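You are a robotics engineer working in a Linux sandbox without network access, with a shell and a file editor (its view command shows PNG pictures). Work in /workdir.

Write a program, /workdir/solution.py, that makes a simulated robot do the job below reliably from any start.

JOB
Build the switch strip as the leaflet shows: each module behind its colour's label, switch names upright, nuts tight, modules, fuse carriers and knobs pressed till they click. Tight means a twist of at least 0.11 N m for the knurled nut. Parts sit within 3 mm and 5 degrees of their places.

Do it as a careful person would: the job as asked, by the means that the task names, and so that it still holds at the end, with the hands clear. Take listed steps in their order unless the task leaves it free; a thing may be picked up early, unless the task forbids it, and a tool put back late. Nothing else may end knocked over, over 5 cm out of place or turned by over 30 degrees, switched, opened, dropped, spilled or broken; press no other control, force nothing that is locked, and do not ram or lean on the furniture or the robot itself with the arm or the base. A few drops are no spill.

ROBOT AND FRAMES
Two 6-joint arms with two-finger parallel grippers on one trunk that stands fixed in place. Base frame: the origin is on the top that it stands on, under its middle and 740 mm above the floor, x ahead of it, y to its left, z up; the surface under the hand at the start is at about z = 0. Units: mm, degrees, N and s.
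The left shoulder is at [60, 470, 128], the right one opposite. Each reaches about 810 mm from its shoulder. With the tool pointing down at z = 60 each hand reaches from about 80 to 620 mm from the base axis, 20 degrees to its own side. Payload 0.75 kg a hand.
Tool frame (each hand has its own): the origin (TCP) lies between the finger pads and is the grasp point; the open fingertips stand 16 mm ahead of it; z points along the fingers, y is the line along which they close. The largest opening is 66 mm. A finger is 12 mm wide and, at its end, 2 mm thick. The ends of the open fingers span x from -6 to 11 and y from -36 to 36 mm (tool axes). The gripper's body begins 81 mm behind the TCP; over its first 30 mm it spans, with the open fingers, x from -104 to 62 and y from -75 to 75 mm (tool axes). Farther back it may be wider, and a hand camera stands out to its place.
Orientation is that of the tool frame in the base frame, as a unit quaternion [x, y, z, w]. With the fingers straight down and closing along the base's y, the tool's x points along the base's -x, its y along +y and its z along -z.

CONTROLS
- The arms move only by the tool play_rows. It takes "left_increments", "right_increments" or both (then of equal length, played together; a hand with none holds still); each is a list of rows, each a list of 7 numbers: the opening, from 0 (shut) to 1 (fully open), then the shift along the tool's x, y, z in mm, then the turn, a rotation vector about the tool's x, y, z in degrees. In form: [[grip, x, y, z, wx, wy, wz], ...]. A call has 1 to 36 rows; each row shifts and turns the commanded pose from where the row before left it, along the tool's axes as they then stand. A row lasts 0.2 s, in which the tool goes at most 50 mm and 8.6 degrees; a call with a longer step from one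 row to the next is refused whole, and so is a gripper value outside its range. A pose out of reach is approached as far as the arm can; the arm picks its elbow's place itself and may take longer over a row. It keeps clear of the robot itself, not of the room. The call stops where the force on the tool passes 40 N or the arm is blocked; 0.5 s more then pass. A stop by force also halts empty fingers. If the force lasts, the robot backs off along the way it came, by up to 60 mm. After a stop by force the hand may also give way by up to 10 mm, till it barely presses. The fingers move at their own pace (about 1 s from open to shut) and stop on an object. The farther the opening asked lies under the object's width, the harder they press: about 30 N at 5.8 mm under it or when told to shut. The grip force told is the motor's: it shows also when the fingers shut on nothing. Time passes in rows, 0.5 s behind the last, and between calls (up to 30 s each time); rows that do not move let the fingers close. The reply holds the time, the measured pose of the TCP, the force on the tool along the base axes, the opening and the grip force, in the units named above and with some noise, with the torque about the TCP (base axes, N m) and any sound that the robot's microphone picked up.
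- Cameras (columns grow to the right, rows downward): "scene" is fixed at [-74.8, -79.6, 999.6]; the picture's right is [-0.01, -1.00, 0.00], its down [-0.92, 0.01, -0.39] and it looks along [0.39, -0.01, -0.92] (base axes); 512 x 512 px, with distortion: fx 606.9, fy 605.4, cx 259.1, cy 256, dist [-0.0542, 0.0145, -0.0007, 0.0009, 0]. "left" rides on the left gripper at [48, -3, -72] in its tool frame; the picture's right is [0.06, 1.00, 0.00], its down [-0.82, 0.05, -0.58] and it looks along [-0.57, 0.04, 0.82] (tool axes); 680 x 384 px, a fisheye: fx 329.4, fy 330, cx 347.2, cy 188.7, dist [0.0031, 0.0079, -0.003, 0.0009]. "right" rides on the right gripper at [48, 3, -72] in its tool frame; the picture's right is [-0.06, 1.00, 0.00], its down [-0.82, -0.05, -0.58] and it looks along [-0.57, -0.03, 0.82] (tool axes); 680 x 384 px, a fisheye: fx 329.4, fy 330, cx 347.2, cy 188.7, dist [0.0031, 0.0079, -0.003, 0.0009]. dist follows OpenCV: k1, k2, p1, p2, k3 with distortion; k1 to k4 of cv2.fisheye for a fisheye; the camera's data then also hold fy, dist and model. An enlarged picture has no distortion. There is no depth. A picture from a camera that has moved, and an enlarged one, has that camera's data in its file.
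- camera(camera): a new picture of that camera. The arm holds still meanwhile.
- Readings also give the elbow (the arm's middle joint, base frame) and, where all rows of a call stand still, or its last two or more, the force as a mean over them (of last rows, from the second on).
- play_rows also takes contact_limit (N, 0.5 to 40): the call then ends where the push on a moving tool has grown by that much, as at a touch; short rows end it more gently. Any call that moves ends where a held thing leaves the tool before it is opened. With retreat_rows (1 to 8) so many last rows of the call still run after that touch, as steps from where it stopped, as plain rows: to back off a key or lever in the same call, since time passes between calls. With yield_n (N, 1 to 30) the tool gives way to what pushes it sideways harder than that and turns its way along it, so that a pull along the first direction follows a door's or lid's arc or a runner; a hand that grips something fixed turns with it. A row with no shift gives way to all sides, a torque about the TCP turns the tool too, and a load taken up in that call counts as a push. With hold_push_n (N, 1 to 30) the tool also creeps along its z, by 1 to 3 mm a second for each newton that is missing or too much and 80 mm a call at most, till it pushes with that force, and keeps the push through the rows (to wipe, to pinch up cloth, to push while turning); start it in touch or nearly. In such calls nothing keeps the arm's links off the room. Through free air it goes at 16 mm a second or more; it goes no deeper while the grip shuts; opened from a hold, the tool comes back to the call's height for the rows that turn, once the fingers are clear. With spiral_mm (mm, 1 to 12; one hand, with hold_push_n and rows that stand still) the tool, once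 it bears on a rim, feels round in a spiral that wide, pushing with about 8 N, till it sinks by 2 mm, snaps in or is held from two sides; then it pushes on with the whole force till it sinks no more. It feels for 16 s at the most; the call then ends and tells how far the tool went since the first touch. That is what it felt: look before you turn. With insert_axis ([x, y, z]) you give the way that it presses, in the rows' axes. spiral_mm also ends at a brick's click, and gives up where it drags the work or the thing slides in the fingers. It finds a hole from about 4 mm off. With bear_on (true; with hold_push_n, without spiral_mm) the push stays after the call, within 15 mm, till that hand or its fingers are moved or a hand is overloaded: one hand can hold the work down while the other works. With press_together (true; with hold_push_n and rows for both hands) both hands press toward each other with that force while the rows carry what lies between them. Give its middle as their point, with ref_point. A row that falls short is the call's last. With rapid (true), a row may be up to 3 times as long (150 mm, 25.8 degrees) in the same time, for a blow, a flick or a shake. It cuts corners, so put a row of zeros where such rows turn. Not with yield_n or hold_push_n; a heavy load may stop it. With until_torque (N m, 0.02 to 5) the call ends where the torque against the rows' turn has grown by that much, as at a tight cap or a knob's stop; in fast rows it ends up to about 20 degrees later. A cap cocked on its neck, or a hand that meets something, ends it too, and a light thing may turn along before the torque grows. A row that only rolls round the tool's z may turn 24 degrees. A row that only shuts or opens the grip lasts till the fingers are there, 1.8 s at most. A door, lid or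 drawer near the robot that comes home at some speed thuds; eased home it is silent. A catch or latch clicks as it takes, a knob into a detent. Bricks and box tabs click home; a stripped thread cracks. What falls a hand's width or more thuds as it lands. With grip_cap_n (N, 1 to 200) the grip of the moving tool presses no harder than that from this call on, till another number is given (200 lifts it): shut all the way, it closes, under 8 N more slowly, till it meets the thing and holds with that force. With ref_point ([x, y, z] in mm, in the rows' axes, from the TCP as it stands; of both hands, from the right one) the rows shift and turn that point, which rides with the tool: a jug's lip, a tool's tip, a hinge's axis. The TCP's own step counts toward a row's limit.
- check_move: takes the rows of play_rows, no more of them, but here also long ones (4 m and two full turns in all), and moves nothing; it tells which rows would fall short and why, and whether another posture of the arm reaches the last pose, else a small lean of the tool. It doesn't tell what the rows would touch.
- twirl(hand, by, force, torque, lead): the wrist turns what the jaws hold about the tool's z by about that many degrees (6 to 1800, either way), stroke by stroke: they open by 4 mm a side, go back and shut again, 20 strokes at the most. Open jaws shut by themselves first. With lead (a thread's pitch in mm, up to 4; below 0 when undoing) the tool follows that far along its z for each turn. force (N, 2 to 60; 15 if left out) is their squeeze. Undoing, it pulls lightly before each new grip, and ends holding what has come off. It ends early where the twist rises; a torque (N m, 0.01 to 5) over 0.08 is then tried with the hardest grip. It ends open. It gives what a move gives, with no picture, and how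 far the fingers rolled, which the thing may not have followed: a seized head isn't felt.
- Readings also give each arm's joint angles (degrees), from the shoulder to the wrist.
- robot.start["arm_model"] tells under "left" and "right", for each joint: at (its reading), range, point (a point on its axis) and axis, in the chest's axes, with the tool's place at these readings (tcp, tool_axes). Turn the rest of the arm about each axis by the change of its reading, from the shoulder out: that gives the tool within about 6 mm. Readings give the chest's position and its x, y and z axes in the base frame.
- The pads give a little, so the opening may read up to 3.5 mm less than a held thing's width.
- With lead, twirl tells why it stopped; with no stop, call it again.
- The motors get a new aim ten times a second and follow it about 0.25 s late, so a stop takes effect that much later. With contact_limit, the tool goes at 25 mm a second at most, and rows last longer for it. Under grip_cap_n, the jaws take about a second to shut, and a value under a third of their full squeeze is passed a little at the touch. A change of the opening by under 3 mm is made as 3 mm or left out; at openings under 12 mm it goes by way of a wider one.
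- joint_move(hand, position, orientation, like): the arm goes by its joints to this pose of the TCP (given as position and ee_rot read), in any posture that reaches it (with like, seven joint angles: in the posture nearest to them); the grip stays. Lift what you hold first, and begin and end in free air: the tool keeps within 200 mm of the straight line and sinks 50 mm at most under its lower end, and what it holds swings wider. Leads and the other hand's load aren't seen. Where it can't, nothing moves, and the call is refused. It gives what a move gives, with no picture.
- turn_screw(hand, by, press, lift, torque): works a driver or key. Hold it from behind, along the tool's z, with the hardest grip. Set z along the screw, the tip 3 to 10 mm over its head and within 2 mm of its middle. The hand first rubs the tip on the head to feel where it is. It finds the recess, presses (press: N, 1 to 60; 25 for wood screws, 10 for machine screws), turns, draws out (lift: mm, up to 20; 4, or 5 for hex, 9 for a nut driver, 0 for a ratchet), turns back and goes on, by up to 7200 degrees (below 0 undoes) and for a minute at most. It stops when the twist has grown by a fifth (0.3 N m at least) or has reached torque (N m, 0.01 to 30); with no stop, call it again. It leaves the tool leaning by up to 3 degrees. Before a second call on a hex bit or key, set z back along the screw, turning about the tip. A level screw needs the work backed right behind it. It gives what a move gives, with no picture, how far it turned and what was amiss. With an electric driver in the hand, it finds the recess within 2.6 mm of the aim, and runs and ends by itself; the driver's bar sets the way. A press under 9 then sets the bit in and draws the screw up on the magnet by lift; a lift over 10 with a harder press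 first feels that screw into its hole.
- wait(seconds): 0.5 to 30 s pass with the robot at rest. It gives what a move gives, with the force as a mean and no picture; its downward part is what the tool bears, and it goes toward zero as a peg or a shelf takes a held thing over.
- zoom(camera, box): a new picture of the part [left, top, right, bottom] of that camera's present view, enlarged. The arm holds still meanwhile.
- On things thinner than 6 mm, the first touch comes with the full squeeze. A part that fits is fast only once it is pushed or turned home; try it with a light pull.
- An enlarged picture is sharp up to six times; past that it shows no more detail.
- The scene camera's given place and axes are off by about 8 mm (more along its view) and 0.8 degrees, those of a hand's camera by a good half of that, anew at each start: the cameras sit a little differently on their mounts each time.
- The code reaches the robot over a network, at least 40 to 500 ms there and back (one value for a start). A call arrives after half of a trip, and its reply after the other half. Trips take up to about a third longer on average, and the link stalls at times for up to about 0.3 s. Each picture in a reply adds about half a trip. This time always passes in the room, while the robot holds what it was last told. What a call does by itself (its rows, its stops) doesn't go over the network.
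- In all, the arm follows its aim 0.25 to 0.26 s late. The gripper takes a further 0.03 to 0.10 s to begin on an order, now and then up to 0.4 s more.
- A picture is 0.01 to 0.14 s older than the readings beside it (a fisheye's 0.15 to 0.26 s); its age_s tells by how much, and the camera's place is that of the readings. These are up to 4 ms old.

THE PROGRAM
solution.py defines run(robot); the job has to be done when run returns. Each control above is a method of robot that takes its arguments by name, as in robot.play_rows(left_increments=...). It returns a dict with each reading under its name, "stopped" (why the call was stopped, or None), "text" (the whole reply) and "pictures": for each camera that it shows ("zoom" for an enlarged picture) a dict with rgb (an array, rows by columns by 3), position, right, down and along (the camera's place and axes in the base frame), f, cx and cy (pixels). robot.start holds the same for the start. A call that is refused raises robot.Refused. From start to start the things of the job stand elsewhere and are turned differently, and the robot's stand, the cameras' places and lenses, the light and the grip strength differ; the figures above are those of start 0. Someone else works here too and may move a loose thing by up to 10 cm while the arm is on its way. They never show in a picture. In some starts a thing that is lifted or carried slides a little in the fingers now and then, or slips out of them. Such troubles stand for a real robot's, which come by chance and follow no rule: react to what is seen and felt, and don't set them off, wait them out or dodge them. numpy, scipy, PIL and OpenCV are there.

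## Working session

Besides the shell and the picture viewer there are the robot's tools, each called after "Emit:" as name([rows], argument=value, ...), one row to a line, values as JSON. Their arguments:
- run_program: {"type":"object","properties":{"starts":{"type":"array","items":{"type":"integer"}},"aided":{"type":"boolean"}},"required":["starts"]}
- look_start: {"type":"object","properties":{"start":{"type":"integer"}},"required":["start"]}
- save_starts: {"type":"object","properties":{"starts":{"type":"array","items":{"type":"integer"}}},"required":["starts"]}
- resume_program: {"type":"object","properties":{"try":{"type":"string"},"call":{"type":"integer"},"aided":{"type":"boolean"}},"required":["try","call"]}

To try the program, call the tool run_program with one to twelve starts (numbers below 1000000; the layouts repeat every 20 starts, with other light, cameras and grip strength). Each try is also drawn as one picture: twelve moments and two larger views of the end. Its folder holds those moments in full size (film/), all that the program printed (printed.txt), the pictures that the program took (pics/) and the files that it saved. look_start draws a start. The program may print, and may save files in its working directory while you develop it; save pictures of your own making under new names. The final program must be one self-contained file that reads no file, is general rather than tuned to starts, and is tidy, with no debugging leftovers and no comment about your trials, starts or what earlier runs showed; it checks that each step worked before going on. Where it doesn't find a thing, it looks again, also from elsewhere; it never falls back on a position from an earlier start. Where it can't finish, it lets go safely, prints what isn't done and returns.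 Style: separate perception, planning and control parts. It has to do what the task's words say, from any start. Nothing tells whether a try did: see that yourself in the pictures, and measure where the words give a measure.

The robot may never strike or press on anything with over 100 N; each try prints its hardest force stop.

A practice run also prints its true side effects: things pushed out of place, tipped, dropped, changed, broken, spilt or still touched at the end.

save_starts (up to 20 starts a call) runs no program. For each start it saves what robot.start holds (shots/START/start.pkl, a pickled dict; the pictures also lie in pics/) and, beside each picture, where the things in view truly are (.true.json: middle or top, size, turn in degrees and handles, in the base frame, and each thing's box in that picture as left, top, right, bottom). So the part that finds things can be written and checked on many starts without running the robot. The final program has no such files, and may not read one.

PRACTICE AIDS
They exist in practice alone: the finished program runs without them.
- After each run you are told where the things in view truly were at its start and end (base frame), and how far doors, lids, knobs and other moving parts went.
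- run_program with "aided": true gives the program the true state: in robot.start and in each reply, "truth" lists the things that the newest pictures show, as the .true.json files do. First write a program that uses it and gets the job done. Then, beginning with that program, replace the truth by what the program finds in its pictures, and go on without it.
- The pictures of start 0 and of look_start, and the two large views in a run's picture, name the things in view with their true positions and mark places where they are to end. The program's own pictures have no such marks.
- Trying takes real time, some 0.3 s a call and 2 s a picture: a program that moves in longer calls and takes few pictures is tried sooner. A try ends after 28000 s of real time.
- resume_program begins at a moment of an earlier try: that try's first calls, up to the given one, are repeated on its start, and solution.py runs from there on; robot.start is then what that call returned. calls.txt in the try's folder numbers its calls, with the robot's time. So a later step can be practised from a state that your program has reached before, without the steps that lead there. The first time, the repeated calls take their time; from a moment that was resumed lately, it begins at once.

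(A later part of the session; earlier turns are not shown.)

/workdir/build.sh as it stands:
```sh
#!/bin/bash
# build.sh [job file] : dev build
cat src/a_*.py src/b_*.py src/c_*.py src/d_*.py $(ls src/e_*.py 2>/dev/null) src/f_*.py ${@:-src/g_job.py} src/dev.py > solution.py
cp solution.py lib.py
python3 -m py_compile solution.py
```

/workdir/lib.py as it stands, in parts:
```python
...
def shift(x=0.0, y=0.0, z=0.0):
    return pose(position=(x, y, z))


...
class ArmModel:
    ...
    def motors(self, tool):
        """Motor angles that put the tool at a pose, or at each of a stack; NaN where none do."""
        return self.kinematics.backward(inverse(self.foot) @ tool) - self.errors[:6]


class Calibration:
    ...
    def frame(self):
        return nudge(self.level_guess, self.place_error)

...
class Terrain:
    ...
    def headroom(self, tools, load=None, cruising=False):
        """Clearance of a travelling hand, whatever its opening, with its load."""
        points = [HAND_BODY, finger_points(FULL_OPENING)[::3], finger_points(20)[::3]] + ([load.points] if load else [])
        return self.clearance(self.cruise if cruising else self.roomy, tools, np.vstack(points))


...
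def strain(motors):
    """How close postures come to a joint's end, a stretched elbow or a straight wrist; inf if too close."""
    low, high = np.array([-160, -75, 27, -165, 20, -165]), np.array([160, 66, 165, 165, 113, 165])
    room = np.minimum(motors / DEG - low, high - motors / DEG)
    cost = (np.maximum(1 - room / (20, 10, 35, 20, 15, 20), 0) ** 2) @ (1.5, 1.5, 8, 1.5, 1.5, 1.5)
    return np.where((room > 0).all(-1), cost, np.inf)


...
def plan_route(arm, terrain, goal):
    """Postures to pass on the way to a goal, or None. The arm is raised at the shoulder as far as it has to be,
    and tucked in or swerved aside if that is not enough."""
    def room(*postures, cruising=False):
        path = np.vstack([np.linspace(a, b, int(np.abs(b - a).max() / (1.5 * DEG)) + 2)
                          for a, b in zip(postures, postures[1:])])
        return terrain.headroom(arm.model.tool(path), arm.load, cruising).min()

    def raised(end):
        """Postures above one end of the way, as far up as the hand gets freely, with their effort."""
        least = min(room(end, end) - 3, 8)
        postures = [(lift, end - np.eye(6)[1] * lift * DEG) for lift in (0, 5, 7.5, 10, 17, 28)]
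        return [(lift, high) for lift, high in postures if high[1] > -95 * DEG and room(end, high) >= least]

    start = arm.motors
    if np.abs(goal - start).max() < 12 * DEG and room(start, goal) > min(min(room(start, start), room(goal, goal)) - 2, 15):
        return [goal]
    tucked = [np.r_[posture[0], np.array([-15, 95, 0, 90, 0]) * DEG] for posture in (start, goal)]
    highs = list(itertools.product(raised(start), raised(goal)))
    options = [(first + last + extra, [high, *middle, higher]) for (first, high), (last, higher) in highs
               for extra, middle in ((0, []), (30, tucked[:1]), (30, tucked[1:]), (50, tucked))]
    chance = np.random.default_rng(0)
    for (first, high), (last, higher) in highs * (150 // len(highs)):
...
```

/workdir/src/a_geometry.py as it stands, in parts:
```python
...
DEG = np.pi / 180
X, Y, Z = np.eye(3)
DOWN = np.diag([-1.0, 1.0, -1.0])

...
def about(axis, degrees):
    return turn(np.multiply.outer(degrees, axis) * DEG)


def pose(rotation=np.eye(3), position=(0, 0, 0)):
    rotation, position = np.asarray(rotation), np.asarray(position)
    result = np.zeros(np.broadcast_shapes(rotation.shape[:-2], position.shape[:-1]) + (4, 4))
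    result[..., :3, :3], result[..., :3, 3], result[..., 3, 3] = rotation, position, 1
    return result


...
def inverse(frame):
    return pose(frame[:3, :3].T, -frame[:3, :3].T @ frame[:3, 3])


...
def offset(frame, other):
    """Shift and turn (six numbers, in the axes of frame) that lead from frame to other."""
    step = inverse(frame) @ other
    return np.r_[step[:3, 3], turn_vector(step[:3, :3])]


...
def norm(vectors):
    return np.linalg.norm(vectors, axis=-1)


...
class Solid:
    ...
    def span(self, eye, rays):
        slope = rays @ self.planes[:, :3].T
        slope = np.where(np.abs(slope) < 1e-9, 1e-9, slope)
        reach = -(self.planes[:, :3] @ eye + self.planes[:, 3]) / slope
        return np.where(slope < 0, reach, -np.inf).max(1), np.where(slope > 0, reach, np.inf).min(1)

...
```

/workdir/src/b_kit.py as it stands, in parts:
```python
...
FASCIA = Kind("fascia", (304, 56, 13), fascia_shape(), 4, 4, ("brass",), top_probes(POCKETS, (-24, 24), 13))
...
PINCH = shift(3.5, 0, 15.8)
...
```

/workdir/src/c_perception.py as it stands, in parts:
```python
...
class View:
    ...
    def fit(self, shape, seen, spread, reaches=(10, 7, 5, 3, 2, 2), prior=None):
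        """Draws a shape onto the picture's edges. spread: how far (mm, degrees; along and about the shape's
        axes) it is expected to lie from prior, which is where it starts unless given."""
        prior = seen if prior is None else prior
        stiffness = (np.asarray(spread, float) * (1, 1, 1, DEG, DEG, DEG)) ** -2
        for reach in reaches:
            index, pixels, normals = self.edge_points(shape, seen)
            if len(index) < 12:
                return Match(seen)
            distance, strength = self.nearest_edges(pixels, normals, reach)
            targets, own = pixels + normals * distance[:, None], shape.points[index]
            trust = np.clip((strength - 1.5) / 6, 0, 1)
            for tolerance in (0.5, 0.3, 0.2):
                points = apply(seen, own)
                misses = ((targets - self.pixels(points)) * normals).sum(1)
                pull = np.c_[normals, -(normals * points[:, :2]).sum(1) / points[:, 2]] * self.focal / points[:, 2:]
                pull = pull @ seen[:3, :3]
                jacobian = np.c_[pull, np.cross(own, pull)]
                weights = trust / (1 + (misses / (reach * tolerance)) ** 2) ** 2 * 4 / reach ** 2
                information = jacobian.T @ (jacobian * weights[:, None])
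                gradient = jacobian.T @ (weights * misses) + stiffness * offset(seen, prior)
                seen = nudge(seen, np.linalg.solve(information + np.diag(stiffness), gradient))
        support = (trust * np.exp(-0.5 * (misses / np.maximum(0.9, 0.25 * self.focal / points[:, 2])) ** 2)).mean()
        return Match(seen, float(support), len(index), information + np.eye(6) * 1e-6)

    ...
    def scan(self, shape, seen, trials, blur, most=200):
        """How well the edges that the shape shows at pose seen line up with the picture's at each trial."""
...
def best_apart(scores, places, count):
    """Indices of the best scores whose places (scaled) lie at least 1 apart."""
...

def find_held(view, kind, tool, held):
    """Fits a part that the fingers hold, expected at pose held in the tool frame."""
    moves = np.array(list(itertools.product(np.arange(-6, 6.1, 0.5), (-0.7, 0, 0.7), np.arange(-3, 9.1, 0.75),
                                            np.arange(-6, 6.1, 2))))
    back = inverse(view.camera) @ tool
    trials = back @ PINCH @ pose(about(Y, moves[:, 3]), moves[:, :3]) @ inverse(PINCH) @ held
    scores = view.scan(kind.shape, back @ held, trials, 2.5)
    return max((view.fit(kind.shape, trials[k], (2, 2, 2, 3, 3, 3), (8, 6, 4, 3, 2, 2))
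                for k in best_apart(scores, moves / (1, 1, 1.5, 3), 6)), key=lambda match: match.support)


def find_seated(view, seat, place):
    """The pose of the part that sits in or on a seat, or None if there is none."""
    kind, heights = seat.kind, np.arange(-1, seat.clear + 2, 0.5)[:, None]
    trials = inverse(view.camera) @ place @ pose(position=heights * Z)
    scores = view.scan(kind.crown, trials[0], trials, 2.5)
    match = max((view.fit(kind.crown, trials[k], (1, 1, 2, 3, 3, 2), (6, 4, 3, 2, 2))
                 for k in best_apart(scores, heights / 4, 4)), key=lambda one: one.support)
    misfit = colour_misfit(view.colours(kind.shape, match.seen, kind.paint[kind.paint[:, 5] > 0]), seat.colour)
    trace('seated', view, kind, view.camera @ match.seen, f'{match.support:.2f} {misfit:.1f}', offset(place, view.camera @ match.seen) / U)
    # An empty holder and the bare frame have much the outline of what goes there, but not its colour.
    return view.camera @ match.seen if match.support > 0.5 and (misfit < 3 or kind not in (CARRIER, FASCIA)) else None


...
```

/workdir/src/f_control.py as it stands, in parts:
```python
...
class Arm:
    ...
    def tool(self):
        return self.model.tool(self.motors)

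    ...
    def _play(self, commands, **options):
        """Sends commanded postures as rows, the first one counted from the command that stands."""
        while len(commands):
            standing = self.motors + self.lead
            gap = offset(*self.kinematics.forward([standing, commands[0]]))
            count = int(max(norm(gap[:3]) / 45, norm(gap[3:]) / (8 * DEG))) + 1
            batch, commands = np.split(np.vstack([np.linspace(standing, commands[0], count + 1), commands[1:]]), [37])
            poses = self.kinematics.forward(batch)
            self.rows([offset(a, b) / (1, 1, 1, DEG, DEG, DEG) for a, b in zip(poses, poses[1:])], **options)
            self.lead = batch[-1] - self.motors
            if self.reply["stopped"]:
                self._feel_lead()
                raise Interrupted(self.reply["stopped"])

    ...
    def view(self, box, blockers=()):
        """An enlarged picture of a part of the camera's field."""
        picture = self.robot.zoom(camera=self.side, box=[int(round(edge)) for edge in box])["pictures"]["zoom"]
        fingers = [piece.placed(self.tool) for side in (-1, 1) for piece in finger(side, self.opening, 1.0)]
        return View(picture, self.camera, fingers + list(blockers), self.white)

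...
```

```bash
cd /workdir && sed -n 330,600p src/f_control.py; cat src/g_job.py src/dev.py
```

```text
        arm = self.traffic.look(place[:3, 3], 300, yaw=heading(place) + 90)
        steps = np.arange(-reach, reach + 1, 4)
        return self._find_fascia([arm.view(self.WIDE, self.world.blockers(fascia=False))], place[0, 3] + steps,
                                 place[1, 3] + steps, heading(place) + np.arange(-30, 31, 3))

    def inspect(self, thing):
        """Looks closely at a thing. It is forgotten if it is not there."""
        world, reading = self.world, thing.readings[0]
        if reading.kind is FASCIA:
            try:
                found = self._fascia_near(reading.pose, 120)
            finally:
                world.things.remove(thing)
        else:
            wish = {}
            if reading.kind is CARRIER and abs(reading.pose[2, 2]) < 0.5:
                # Only its rating tells the top of a lying carrier from the bottom: look at one end.
                axis = np.arctan2(reading.pose[1, 2], reading.pose[0, 2]) / DEG
                wish = dict(yaw=(axis + 90) % 180 - 90, lean=(-15, 0), yaw_scale=20)
            arm = self.traffic.look(thing.middle, 175, **wish)
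            view = arm.view_of(thing.middle, 72, world.blockers())
            world.review(view, thing)
            note('inspect', arm.side, view.camera, arm.tool, arm.white, thing.middle, [[(r.kind.name, r.pose, r.support, r.scores) for r in t.readings] for t in world.things if norm(t.middle - thing.middle) < 22])
            found = world.near(thing.middle)
        if found:
            found.checked = True

    def look_into(self, seat):
        """The pose of the part that is in a seat, or None."""
        place = self.world.strip @ seat.place
        top = apply(place, Z * seat.kind.size[2])
        if seat.kind is FASCIA:
            return find_seated(self.traffic.look(top, 260, yaw=0).view(self.WIDE), seat, place)
        return find_seated(self.traffic.look(top, 160, yaw=0, lean=(-10, 0)).view_of(top, 45), seat, place)

    def search(self, seat, last_seen):
        """Looks over the table, outward from a point, until a thing for a seat turns up."""
        spots = np.array(list(itertools.product(range(70, 520, 140), range(-560, 460, 140), (0,))), float)
        spots = np.vstack([last_seen, spots[norm(spots - last_seen).argsort()]])
        for spot in spots:
            with contextlib.suppress(Interrupted):
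                if seat.kind is FASCIA:
                    self._fascia_near(pose(self.world.strip[:3, :3], spot), 120)
                else:
                    arm = self.traffic.look(spot, 270)
                    self.world.review(arm.view_of(spot, 135, self.world.blockers()))
                while (thing := self.world.thing_for(seat)) and not thing.checked:
                    self.inspect(thing)
                if thing:
                    return


class Fitter:
    """Takes parts, puts them down and fits them to the strip."""

    AHEAD = (130, 0, 560, 330)

    def __init__(self, world, traffic):
        self.world, self.traffic = world, traffic

    def rise(self, arm):
        terrain = Terrain(self.world)
        high = plan_rise(arm, terrain, arm.tool)
        aside = plan_sidestep(arm, terrain, high)
        arm.line(*([high] if np.allclose(high, aside) else [high, aside]), rest=1)

    def hover(self, arm, tool):
        self.traffic.travel(arm, arm.posture(plan_rise(arm, Terrain(self.world), tool)))

    @staticmethod
    def descend(arm, tool, point, within, level, angle):
        """Comes straight down to a pose, slowly at the end, and brings a point on the tool into place."""
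        height = arm.tool[2, 3] - tool[2, 3]
        if height > 12:
            arm.line(shift(z=height - 5) @ tool, shift(z=6) @ tool, pace=6)
            if arm.tool[2, 3] > tool[2, 3] + 14:
                raise Interrupted("something is in the way")
        arm.line(tool, pace=2)
        arm.settle(tool, point, within, level, angle)

    def _view_of(self, arm, kind, place, half_width, blockers=()):
        if kind is FASCIA:
            return arm.view(self.AHEAD, blockers)
        return arm.view_of(kind.middle(place), half_width, blockers)

    def grasp_at(self, arm, grasp, place):
        """Comes down on a part from above and shuts the fingers on it."""
        arm.set_grip(grasp.width + PLAY)
        self.descend(arm, place @ grasp.tool, PINCH[:3, 3], 1.2, 1.3, 1.3)
        arm.set_grip(0)
        say('shut', arm, offset(place @ grasp.tool, arm.tool) / U)
        if not grasp.holds(arm.opening):
            self.let_go(arm, max(grasp.width, arm.opening))
            raise Interrupted("the fingers did not close on it")

    def take(self, move, thing, colour):
        """Finds a thing once more from just above it, grips it and lifts it."""
        arm, grasp, kind = move.arm, move.grasp, thing.readings[0].kind
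        arm.grip = FULL_OPENING
        self.hover(arm, move.source @ grasp.tool)
        view = self._view_of(arm, kind, move.source, 48, self.world.screens(arm.camera[:3, 3], thing))
        reading = relocate(view, kind, move.source)
        drift = offset(move.source, reading.pose)
        trace('relocate', view, kind, reading.pose, f'{reading.support:.2f}', drift / U, {c: round(v) for c, v in reading.scores.items()})
        if reading.support < 0.5 or reading.scores[colour] < reading.score - 20:
            raise Interrupted("it is no longer where it was")
        if norm(drift[:3]) > 2.5 and np.isinf(hold_costs(arm, Terrain(self.world, thing), [grasp], reading.pose[None])):
            raise Interrupted("it has moved")
        self.grasp_at(arm, grasp, reading.pose)
        self.world.things.remove(thing)
        arm.load = Load(kind, grasp, inverse(grasp.tool), reading)
        self.rise(arm)

    def check_hold(self, arm):
        """Sees how a part sits in the fingers; it may have slid."""
        load = arm.load
        view = self._view_of(arm, load.kind, arm.tool @ load.held, 42)
        match = find_held(view, load.kind, arm.tool, load.held)
        trace('held', view, load.kind, view.camera @ match.seen, f'{match.support:.2f}', offset(inverse(load.grasp.tool), arm.model.mount @ match.seen) / U)
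        if match.support < 0.3 or not load.grasp.holds(arm.opening):
            raise Interrupted("it does not sit in the fingers as it should")
        load.held = arm.model.mount @ match.seen
        if load.kind is SWITCH and load.grasp.fits and name_side(view, match.seen) < -1:
            raise Interrupted("its name is the other way round")

    @staticmethod
    def let_go(arm, width):
        arm.set_grip(width + PLAY)
        arm.load = None

    def put_down(self, arm, place, check=True):
        load = arm.load
        self.hover(arm, place @ inverse(load.held))
        if check:
            self.check_hold(arm)
        tool = place @ inverse(load.held)
        try:
            self.descend(arm, shift(z=3) @ tool, load.held[:3, 3], 2.5, 2.5, 1.5)
            for _ in range(4):
                if arm.tool[2, 3] > tool[2, 3] + 0.8:
                    arm.line(shift(z=-1) @ tool, pace=2)
        except Interrupted:
            # A part that has slid in the fingers meets the table early.
            if check or arm.tool[2, 3] > tool[2, 3] + 20:
                raise
        say('down', arm, offset(place, arm.tool @ load.held) / U)
        self.let_go(arm, load.grasp.width)
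        self.world.expect(load.reading, place)
        self.rise(arm)

    @staticmethod
    def _height(arm, goal):
        """How far the part in a hand is above its goal."""
        return offset(goal, arm.tool @ arm.load.held)[2]

    def enter(self, arm, seat, goal):
        """Lines a part up over its seat and feels it in."""
        for attempt in range(4):
            self.check_hold(arm)
            tool, foot = goal @ inverse(arm.load.held), arm.load.held[:3, 3]
            self.descend(arm, shift(z=seat.clear + 4) @ tool, foot, 0.7, 2.5, 0.7)
            say('lined', arm, offset(goal, arm.tool @ arm.load.held) / U)
            arm.line(shift(z=seat.entry - 3) @ tool, pace=2)
            say('touch', arm, offset(goal, arm.tool @ arm.load.held) / U)
            heights = [self._height(arm, goal)]
            while heights[-1] > seat.lodged and (len(heights) < 3 or heights[-1] < heights[-2] - 0.7):
                arm.feel_in(4 + attempt)
                say('felt', arm, offset(goal, arm.tool @ arm.load.held) / U)
                heights.append(self._height(arm, goal))
            if not arm.load.grasp.holds(arm.opening):
                raise Interrupted("it has slipped")
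            if heights[-1] <= seat.lodged:
                return
            self.rise(arm)
        raise Interrupted("it does not go in")

    def fit(self, move, seat):
        """Puts the part in a hand into its seat and lets go."""
        arm = move.arm
        self.hover(arm, move.target @ inverse(arm.load.held))
        arm.sounds = ""
        self.enter(arm, seat, move.target)
        arm.line(arm.tool, rest=1)
        seat.height = self._height(arm, move.target)
        self.let_go(arm, move.grasp.width)
        self.rise(arm)

    def take_out(self, move, seat):
        """Grips a part that sits badly in its seat and puts it back on the table."""
        arm, grasp, place = move.arm, move.grasp, move.target @ shift(z=max(seat.height, 0))
        self.hover(arm, place @ grasp.tool)
        self.grasp_at(arm, grasp, place)
        arm.load = Load(seat.kind, grasp, inverse(grasp.tool), Reading(seat.kind, place, scores={seat.colour: 0}))
        seat.height = None
        self.recover(arm)

    def press_home(self, move, seat):
        """Presses on a part with the fingertips, harder each time. Tells whether it has clicked."""
        arm, kind = move.arm, seat.kind
        touch = shift(z=kind.size[2] - kind.collar) @ move.target @ move.grasp.tool
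        self.hover(arm, shift(z=seat.height) @ touch)
        arm.set_grip(kind.fingertips)
        for limit in (31, 34, 37):
            if "snap" in arm.sounds or seat.height < -4:
                break
            self.descend(arm, shift(z=seat.height + 6) @ touch, PINCH[:3, 3], 1.0, 3.0, 1.5)
            with contextlib.suppress(Interrupted):
                arm.line(shift(z=min(seat.height, 5) - 2) @ touch, pace=2)
                say('tips', arm, offset(touch, arm.tool) / U)
                force = 11
                while "snap" not in arm.sounds and max(force, arm.force[2]) < limit and seat.height > -4:
                    arm.bear_down(force)
                    say(f'bear{force:.0f}', arm, offset(touch, arm.tool) / U)
                    seat.height = arm.tool[2, 3] - touch[2, 3]
                    force += np.clip((limit + 3 - arm.force[2]) / 2.5, 1, 4)
            arm.bear_down(0)
        self.rise(arm)
        return "snap" in arm.sounds

    def tighten(self, seat):
        """Runs a nut down its thread, stroke by stroke, until it resists. Tells whether it withstands a further try."""
        arm, tool, end = plan_strokes(self.traffic.arms, Terrain(self.world), self.world.strip @ seat.place)
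        start, trying, idle_twists = arm.posture(tool)[5], False, [0.15]
        self.hover(arm, shift(z=20) @ tool)
        seat.height = min(seat.height, THREAD_LENGTH)
        for _ in range(16):
            # A nut spins best near the wrist's axis, but takes a twist best at the middle of the fingertips.
            hold = shift(z=seat.height + 1.5) @ tool @ shift(x=-2.8 if trying else -0.9)
            arm.set_grip(NUT.size[0] + PLAY)
            self.descend(arm, hold, Z * PINCH[2, 3], 0.8, 1.3, 1.5)
            arm.set_grip(0)
            say('grip', arm, offset(tool, arm.tool) / U, arm.reply[arm.side + '_ft_torque'])
            if arm.opening < NUT.size[0] - 4:
                raise Interrupted("the fingers did not close on the nut")
            stop = arm.roll(start + 20 * DEG if trying else end, 2.5 if trying else 8.5, until_torque=NUT_TWIST)
            say('stroke', arm, offset(tool, arm.tool)[:3], round((arm.motors[5] - start) / DEG), arm.reply[arm.side + '_ft_torque'], [(t['centre'][2], t['yaw']) for t in arm.reply.get('truth', []) if 'nut' in t['name'] and norm(np.array(t['centre']) - arm.tool[:3, 3]) < 40])
            seat.height = max(seat.height - (arm.motors[5] - start) / (360 * DEG) * THREAD_PITCH, 0)
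            resisted = "torque" in stop or arm.twist > np.median(idle_twists) + NUT_TWIST
            if not (stop or resisted):
                idle_twists.append(arm.twist)
            if arm.opening < NUT.size[0] - 4:
                self.rise(arm)
            self.let_go(arm, NUT.size[0])
            if trying and resisted:
                break
            trying = bool(stop) or resisted
            arm.roll(start, 20)
        else:
            resisted = False
        self.rise(arm)
        return resisted

    def recover(self, arm):
        """Brings a hand back to free air, and to the table whatever it still holds."""
        if arm.grip == 0:
            arm.set_grip(0)
            if arm.load is None:
                self.let_go(arm, arm.opening)
            elif arm.opening < 4:
                reading, arm.load = arm.load.reading, None
                self.world.expect(reading, shift(*arm.tool[:2, 3]) @ reading.kind.resting(reading.pose[:3, :3]))
        self.rise(arm)
        if arm.load:
            self.put_down(arm, plan_put_back(arm, Terrain(self.world)), check=False)


# ======================================================================================================
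# The job
# ======================================================================================================

class Job:
    """Fills the seats in the leaflet's order. A seat that gives trouble is tried again after the rest of its step."""

    ROUNDS = 8

    def __init__(self, robot):
        self.world = World()
        self.traffic = Traffic(robot, self.world)
        self.lookout = Lookout(self.world, self.traffic)
        self.fitter = Fitter(self.world, self.traffic)
        self.steps = []
        self.last_seen = {}     # for each seat: where its part was last known to be
        self.fitting = {}       # for each seat: the move by which its part was brought to it
        self.shunned = []       # moves that have just failed

    def find(self, seat):
        """The thing for a seat, as a close look shows it."""
        world = self.world
        while (thing := world.thing_for(seat)) and not thing.checked:
            self.last_seen[seat] = thing.middle
            self.lookout.inspect(thing)
        if thing is None:
            log('search', seat)
            self.lookout.search(seat, self.last_seen.get(seat, world.strip[:3, 3]))
            thing = world.thing_for(seat)
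        if thing is None:
            raise Interrupted("it is nowhere to be seen")
        reading = thing.read_as(seat)
        thing.readings.sort(key=lambda one: one is not reading)
        return thing

    def plan(self, seat, thing):
        """The next move with a thing. Neighbours that seem to be in its way get a close look first."""
        world = self.world
        while True:
            move = plan_move(self.traffic.arms, Terrain(world, thing), seat.kind, thing.readings[0].pose,
                             world.strip @ seat.place, self.shunned)
            doubtful = [other for other in world.things
                        if not other.checked and norm(other.middle - thing.middle) < (70 if move else 150)]
            if not doubtful or thing not in world.things:
                break
            self.lookout.inspect(doubtful[0])
        if move is None or thing not in world.things:
            raise Interrupted("there is no way to take it")
        return move

    def fill(self, seat):
        """Brings a part into its seat, by way of the table if it has to be stood up, turned or passed on."""
        for _ in range(6):
            thing = self.find(seat)
            move = self.plan(seat, thing)
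            say(f'== {seat} {"fit" if move.is_final else "stage"} {move.cost:.1f}', move.arm, thing.middle, move.target[:3, 3], 'pitch %.0f' % (np.arccos(np.clip(-(move.source @ move.grasp.tool)[2, 2], -1, 1)) / DEG))
            thing.checked = False
            self.last_seen[seat] = thing.middle
            self.shunned.append(move)
            self.fitter.take(move, thing, seat.colour)
            if move.is_final:
                self.fitting[seat] = move
                self.fitter.fit(move, seat)
            else:
                self.fitter.put_down(move.arm, move.target)
            self.shunned.clear()
            if seat.filled:
                return
        raise Interrupted("it does not come to stand as it should")

    def take_stock(self, seat):
        """Sees whether a seat's part is in it, and takes out one that sits too high."""
        move, place = self.fitting[seat], self.lookout.look_into(seat)
        seat.height = None if place is None else max(offset(move.target, place)[2], 0)
        if seat.filled and seat.height > seat.lodged + 1.5:
            self.fitter.take_out(move, seat)

    def fasten(self, seat):
        """Presses a part till it clicks, tightens a nut, or sees that the fascia lies flat."""
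        if seat.kind is FASCIA:
            self.take_stock(seat)
            if not seat.filled:
                raise Interrupted("it does not lie flat")
        elif seat.kind is NUT:
            if not self.fitter.tighten(seat):
                raise Interrupted("it does not come tight")
        elif not self.fitter.press_home(self.fitting[seat], seat):
            # Only the right part, the right way up, clicks: this one needs another look.
            self.fitter.take_out(self.fitting[seat], seat)
            raise Interrupted("it does not click")
        seat.fast, seat.height = True, 0.0

    def complete(self, seat):
        if seat in self.fitting:
            self.take_stock(seat)
        if not seat.filled:
            self.fill(seat)
        self.fasten(seat)

    def recover(self):
        for arm in list(self.traffic.out):
            for _ in range(4):
                with contextlib.suppress(Interrupted):
                    self.fitter.recover(arm)
                    break

    def attempt(self, seat):
        for arm in self.traffic.arms:
            arm.sounds = ""
        try:
            self.complete(seat)
        except Interrupted as reason:
            print(f"{seat}: {reason}")
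            log('!!!!', seat, reason)
            self.recover()

    def survey(self):
        for _ in range(3):
            try:
                return self.lookout.open_up()
            except Interrupted as reason:
                print(f"survey: {reason}")
                self.recover()
        return []

    def build(self):
        self.steps = self.steps or self.survey()
        for step in self.steps[:LAST_STEP]:
            for seat in step * self.ROUNDS:
                if not seat.fast:
                    checkpoint(self)
                    self.attempt(seat)
            if not all(seat.fast for seat in step):
                break
        checkpoint(self)

    def finish(self):
        """Parks both arms with open hands and tells what is left to do."""
        for arm in self.traffic.arms:
            with contextlib.suppress(Interrupted):
                self.traffic.park(arm)
        left = [str(seat) for step in self.steps for seat in step if not seat.fast] if self.steps else ["everything"]
        print("Not done: " + ", ".join(left) if left else "The switch strip is built.")


def run(robot):
    job = Job(robot)
    restore(job)
    job.build()
    job.finish()


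# ---- development logging
import pickle, time, traceback, os
np.set_printoptions(precision=1, suppress=True, linewidth=170)
U = np.array([1, 1, 1, DEG, DEG, DEG])
LOG, NOTES, TEXT = [], [], []
LAST_STEP = 6
RESUME = open('/workdir/resume.txt').read().split() if os.path.exists('/workdir/resume.txt') else None
BASE = int(RESUME[1]) if RESUME else 0
class Logged:
    def __init__(self, robot):
        self._r = robot; self.start = robot.start; self.Refused = robot.Refused
        if RESUME:
            self.start = {**pickle.load(open(f'/workdir/runs/{RESUME[0]}/log.pkl', 'rb'))[0][0][2], **{k: v for k, v in robot.start.items() if k not in ('pictures', 'arm_model')}}
            self.first = pickle.load(open(f'/workdir/runs/{RESUME[0]}/log.pkl', 'rb'))[0][0][2]
        LOG.append(('start', None, self.first if RESUME else robot.start))
    def __getattr__(self, name):
        f = getattr(self._r, name)
        def call(**kw):
            try:
                r = f(**kw)
            except self.Refused as e:
                LOG.append((name, kw, dict(refused=str(e)))); raise
            lite = dict(r); lite['pictures'] = {c: {k: v for k, v in p.items() if k != 'rgb'} for c, p in r['pictures'].items()}
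            LOG.append((name, kw, lite))
            return r
        return call
def note(*a): NOTES.append((len(LOG) - 1,) + a)
def log(*a): TEXT.append(f'{BASE + len(LOG) - 1:4d} ' + ' '.join(map(str, a)))
def say(tag, arm, *a):
    r = arm.reply; t = [l[:200] for l in r['text'].split('\n') if not l.startswith(('heard', 'left_', 'right_', 'right joints', 'left joints', 'chest', 'clock', 'stopped', 'truth'))]
    log(tag, arm.side[0], *a, 'F', arm.force, 'op', arm.opening, (r.get('stopped') or '')[:90], r.get('heard') or '', *t)
def trace(tag, view, kind, place, *a):
    log(tag, *a); note(tag, kind.name, view.camera, place)
    im = np.clip(view.image, 0, 255).astype(np.uint8)[:, :, ::-1].copy()
    for p in view.edge_points(kind.shape, inverse(view.camera) @ place)[1]: cv2.circle(im, (int(p[0] * 16), int(p[1] * 16)), 16, (255, 0, 255), -1, cv2.LINE_AA, 4)
    cv2.imwrite(f'o{BASE + len(LOG) - 1:04d}_{tag}.jpg', im)
KINDS = {k.name: k for k in SMALL_KINDS + (FASCIA,)}
def checkpoint(job):
    w = job.world
    note('state', BASE + len(LOG) - 1, dict(strip=w.strip, leaflet=w.leaflet, filled=[(s.height, s.fast) for s in w.seats], out=[a.side for a in job.traffic.out],
         things=[[(r.kind.name, r.pose, r.support, r.scores) for r in t.readings] for t in w.things],
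         arms={a.side: (a.model.errors.copy(), a.model.stated_mount, a.white, a.lead.copy(), a.grip) for a in job.traffic.arms}))
    log('checkpoint')
def load_state(job, s):
    w = job.world; w.strip, w.leaflet = s['strip'], s['leaflet']
    job.steps = leaflet_steps(dict(zip(LEAFLET_COLOURS, POCKETS))); w.seats = sum(job.steps, [])
    for seat, f in zip(w.seats, s['filled']): seat.height, seat.fast = f if isinstance(f, tuple) else (0.0 if f else None, f)
    w.things = [Thing([Reading(KINDS[r[0]], *r[1:]) for r in t]) for t in s['things']]
    job.traffic.out = {a for a in job.traffic.arms if a.side in s['out']}
    for a in job.traffic.arms: a.model.errors, a.model.stated_mount, a.white, a.lead, a.grip = s['arms'][a.side]
def restore(job):
    if RESUME:
        load_state(job, [n[3] for n in pickle.load(open(f'/workdir/runs/{RESUME[0]}/log.pkl', 'rb'))[1] if n[1] == 'state' and n[2] <= BASE][-1])
_run = run
def run(robot):
    t = time.process_time()
    try:
        _run(Logged(robot))
    except Exception:
        print(traceback.format_exc()[-700:])
    pickle.dump((LOG, NOTES), open('log.pkl', 'wb'))
    open('text.txt', 'w').write('\n'.join(TEXT) + '\n')
    print('cpu %.0f' % (time.process_time() - t))
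```

```bash
cd /workdir && cat tmp/h3.py tmp/h4.py tmp/p7.py tmp/ed.py tmp/s.sh tmp/t.sh; ls -la tmp/h3.pkl; df -h . | tail -1
```

```text
from tmp.w import *
out=[]
moves = np.array(list(itertools.product(np.arange(-6, 6.1, 0.5), (-0.7, 0, 0.7), np.arange(-3, 9.1, 0.75), np.arange(-6, 6.1, 2))))
for r in sys.argv[1:]:
    L,N=run_of(r); T={int(l.split()[0]):l for l in open(f'runs/{r}/text.txt') if ' held ' in l and '!!!' not in l and 'stroke' not in l}
    for x in N:
        if x[1]=='held':
            v,job,arm=view_at(r,x[0],False); k=KINDS[x[2]]; l=T[x[0]]; d=np.array(l[l.index('[')+1:l.index(']')].split(),float)*U
            held=inverse(arm.tool)@x[4]@inverse(nudge(np.eye(4),d))
            t=min(truth_at(r,x[0]),key=lambda t:norm(np.array(t['centre'])-k.middle(x[4])),default=None)
            if t is None or norm(np.array(t['centre'])-k.middle(x[4]))>25: continue
            back=inverse(v.camera)@arm.tool
            trials = back @ PINCH @ pose(about(Y, moves[:, 3]), moves[:, :3]) @ inverse(PINCH) @ held
            sc=v.scan(k.shape,back@held,trials,2.5); res=[]
            for pen in (0,0.01):
                s2=sc-pen*norm(moves/(1,1,2,1))
                res.append([(v.camera@m.seen,m.support,m.count) for m in [v.fit(k.shape,trials[j],(2,2,2,3,3,3),(8,6,4,3,2,2)) for j in best_apart(s2,moves/(1,1,1.5,3),6)]])
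            out.append((r,x[0],k.name,arm.tool,held,x[4],t,res))
pickle.dump(out,open('tmp/h3.pkl','wb'))
from tmp.w import *
O=pickle.load(open('tmp/h3.pkl','rb')); print(len(O),O[0][6])
tilt=lambda p:np.degrees(np.arccos(np.clip(p[2,2],-1,1)))
rows=[]
for r,i,kn,tool,held,old,t,res in O:
    def dev(p): return offset(PINCH,inverse(tool)@p@inverse(held)@PINCH)/U
    picks=[old,max(res[0],key=lambda m:m[1])[0]]+[max(res[1],key=lambda m:m[1]-w*norm(dev(m[0])/(1,.5,2,.5,1,.5)))[0] for w in (0,.005,.015)]
    e=[tilt(p)-t['tilt'] for p in picks]; rows.append(e)
    if np.abs(e).max()>2: print(r,i,kn,'true',t['tilt'],'nominal %.1f'%tilt(tool@held),np.round(e,1))
print(np.sqrt(np.mean(np.square(rows),0)).round(2).tolist())
from tmp.w import *
r='034_start11'; job=job_at(r,804); w=job.world; arm=job.traffic.arms[0]
th=min(w.things,key=lambda t:norm(t.middle[:2]-(305.8,-151.2))); seat=w.seats[14]
m=plan_move(job.traffic.arms,Terrain(w,th),KNOB,th.readings[0].pose,w.strip@seat.place); print(m.arm.side,m.cost,m.target[:3,3])
w.things.remove(th); arm.load=Load(KNOB,m.grasp,inverse(m.grasp.tool),th.readings[0]); ter=Terrain(w)
goal=arm.posture(plan_rise(arm,ter,m.target@m.grasp.tool)); print(arm.motors/DEG,goal/DEG,ter.headroom(arm.model.tool(np.array([arm.motors,goal])),arm.load),w.leaflet[:3,3],heading(w.leaflet))
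print(plan_route(arm,ter,goal))
K,P,D_,E_,C,G,DEV=['/workdir/src/'+n for n in('b_kit.py','c_perception.py','d_arm.py','e_plan.py','f_control.py','g_job.py','dev.py')]
def sub(f,a,b):
    s=open(f).read(); assert s.count(a)==1,(f,a,s.count(a)); open(f,'w').write(s.replace(a,b))
def span(f,a,b,new):
    """replace from the start of a up to the start of b"""
    s=open(f).read(); assert s.count(a)==1,(f,a,s.count(a)); i=s.index(a); j=s.index(b,i+1) if b else len(s); open(f,'w').write(s[:i]+new+s[j:])
#!/bin/bash
# s.sh RUNPREFIX : troubles of each start
for r in $(ls runs | grep "^$1" | sort -t t -k3 -n); do echo "## $r: moves $(tmp/t.sh $r '==' | wc -l) felt $(tmp/t.sh $r ' felt' | wc -l) lined $(tmp/t.sh $r lined | wc -l) strokes $(tmp/t.sh $r stroke | wc -l) maxbear $(tmp/t.sh $r 'bear[0-9]' | grep -o 'bear[0-9]*' | sort | tail -1) $(grep -oE 'thud|crack' runs/$r/text.txt | sort | uniq -c | tr '\n' ' ')"; tmp/t.sh $r '!!!!|search' 150; done
#!/bin/bash
# t.sh RUN [grep pattern] 
r=${1:-$(ls runs | tail -1)}
sed 's/stopped in row [0-9]* ([a-z]* hand): //; s/the [a-z]* tool went since the first touch//; s/, or is held from two sides; the com//' runs/$r/text.txt | grep -E "${2:-.}" | cut -c1-${3:-200}
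-rw-r--r-- 1 agent agent 369532 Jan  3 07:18 tmp/h3.pkl
/dev/vda        252G  2.3G   79G   3% /
```

```bash
cd /workdir && cat > tmp/e.py <<'E'
from tmp.ed import *
span(P,'def find_held(','def find_seated(','''def find_held(view, kind, tool, held):
    """Fits a part that the fingers hold, expected at pose held in the tool frame."""
    def merit(match):
        # From so close, a tilt looks much like a shift: of two good fits the one nearer to held is the likelier.
        slid = offset(back @ PINCH, match.seen @ inverse(held) @ PINCH) / MM_AND_DEG
        return match.support - 0.01 * norm(slid / (1, 0.5, 2, 0.5, give, 0.5))

    back, give = inverse(view.camera) @ tool, 4 if kind is FASCIA else 1
    moves = np.array(list(itertools.product(np.arange(-6, 6.1, 0.5), (-0.7, 0, 0.7), np.arange(-3, 9.1, 0.75),
                                            np.arange(-6, 6.1, 2))))
    trials = back @ PINCH @ pose(about(Y, moves[:, 3]), moves[:, :3]) @ inverse(PINCH) @ held
    scores = view.scan(kind.shape, back @ held, trials, 2.5) - 0.01 / give * norm(moves / (1, 1, 2, 1))
    return max((view.fit(kind.shape, trials[k], (2, 2, 2, 3, 3, 3), (8, 6, 4, 3, 2, 2))
                for k in best_apart(scores, moves / (1, 1, 1.5, 3), 6)), key=merit)


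''')
sub('/workdir/src/a_geometry.py','X, Y, Z = np.eye(3)\n','MM_AND_DEG = np.array([1, 1, 1, DEG, DEG, DEG])\nX, Y, Z = np.eye(3)\n')
sub(P,'(np.asarray(spread, float) * (1, 1, 1, DEG, DEG, DEG)) ** -2','(spread * MM_AND_DEG) ** -2')
sub(C,'offset(a, b) / (1, 1, 1, DEG, DEG, DEG)','offset(a, b) / MM_AND_DEG')
E
python3 -m tmp.e && ./build.sh
cat >> tmp/p7.py <<'E'
def room(*postures, cruising=False):
    path = np.vstack([np.linspace(a, b, int(np.abs(b - a).max() / (1.5 * DEG)) + 2) for a, b in zip(postures, postures[1:])])
    return ter.headroom(arm.model.tool(path), arm.load, cruising).min()
for end in (arm.motors,goal):
    print(arm.model.tool(end)[:3,3],room(end,end),[(l,round(room(end,end-np.eye(6)[1]*l*DEG),1),round(room(*[end-np.eye(6)[1]*l*DEG]*2,cruising=True),1)) for l in (0,5,7.5,10,17,28)])
E
python3 -m tmp.p7; cat tmp/w.py
```

```text
right 3.466914813529168 [270.   0.   0.]
[  53.7   16.7  104.    -3.4   61.8 -131. ] [66.6 38.2 68.9 -3.5 75.6 36.6] [20.9 20. ] [568.5  16.9  -0. ] -90.52700169419329
None
[ 302.1 -151.    47.3] 20.890186309814453 [(0, np.float64(20.9), np.float64(-15.5)), (5, np.float64(-0.6), np.float64(17.1)), (7.5, np.float64(-7.7), np.float64(34.8)), (10, np.float64(1.8), np.float64(52.4)), (17, np.float64(1.7), np.float64(102.7)), (28, np.float64(2.5), np.float64(179.0))]
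[273.    1.8  42.8] 20.0 [(0, np.float64(20.0), np.float64(-20.0)), (5, np.float64(20.0), np.float64(24.2)), (7.5, np.float64(20.0), np.float64(46.5)), (10, np.float64(20.0), np.float64(68.9)), (17, np.float64(20.0), np.float64(131.6)), (28, np.float64(20.0), np.float64(228.4))]
from tmp.u import *
import lib
_R={}
def run_of(r):
    if r not in _R: _R[r]=pickle.load(open(f'runs/{r}/log.pkl','rb'))
    return _R[r]
def job_at(r,i):
    L,N=run_of(r)
    class R: start=L[0][2]
    job=Job(R); load_state(job,[n[3] for n in N if n[1]=='state' and n[2]<=i][-1])
    for a in job.traffic.arms: a._read([l[2] for l in L[:i+1] if l[0] in('play_rows','start') and 'refused' not in l[2]][-1])
    return job
def view_at(r,i,blockers=True):
    L,N=run_of(r); job=job_at(r,i); arm=[a for a in job.traffic.arms if a.side==L[i][1]['camera']][0]
    fingers=[p.placed(arm.tool) for s in(-1,1) for p in finger(s,arm.opening,1.0)]
    return View(picof(r,i),arm.camera,fingers+(job.world.blockers() if blockers else []),arm.white),job,arm
def show(rs): return ' | '.join('%s z%.0f %.2f %s'%(x.kind.name[-7:],x.pose[2,2],x.support,{k:round(v) for k,v in x.scores.items()}) for x in rs)
def truth_at(r,i):
    L,N=run_of(r); return L[i][2].get('truth',[])
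```

```bash
cd /workdir && cat > tmp/e.py <<'E'
from tmp.ed import *
span(E_,'        least = min(room(end, end) - 3, 8)','    start = arm.motors','''        least, found = min(room(end, end) - 3, 8), []
        for lift in (0, 5, 7.5, 10, 17, 28):
            swung = end - np.eye(6)[1] * lift * DEG
            straight = arm.model.motors(shift(z=7 * lift) @ arm.model.tool(end))
            if swung[1] > -95 * DEG and room(end, swung) >= least:
                found.append((lift, swung))
            elif np.isfinite(strain(straight)) and room(end, straight) >= least:
                found.append((lift, straight))
        return found

''')
sub(E_,'The arm is raised at the shoulder as far as it has to be,\n    and tucked','The arm is raised as far as it has to be,\n    and tucked')
E
python3 -m tmp.e && ./build.sh && python3 -m tmp.p7 | head -3
```

```text
right 3.466914813529168 [270.   0.   0.]
[  53.7   16.7  104.    -3.4   61.8 -131. ] [66.6 38.2 68.9 -3.5 75.6 36.6] [20.9 20. ] [568.5  16.9  -0. ] -90.52700169419329
[array([ 0.9,  0.2,  1.7, -0.1,  1.2, -2.3]), array([ 1.2,  0.5,  1.2, -0.1,  1.3,  0.6]), array([ 1.2,  0.7,  1.2, -0.1,  1.3,  0.6])]
```

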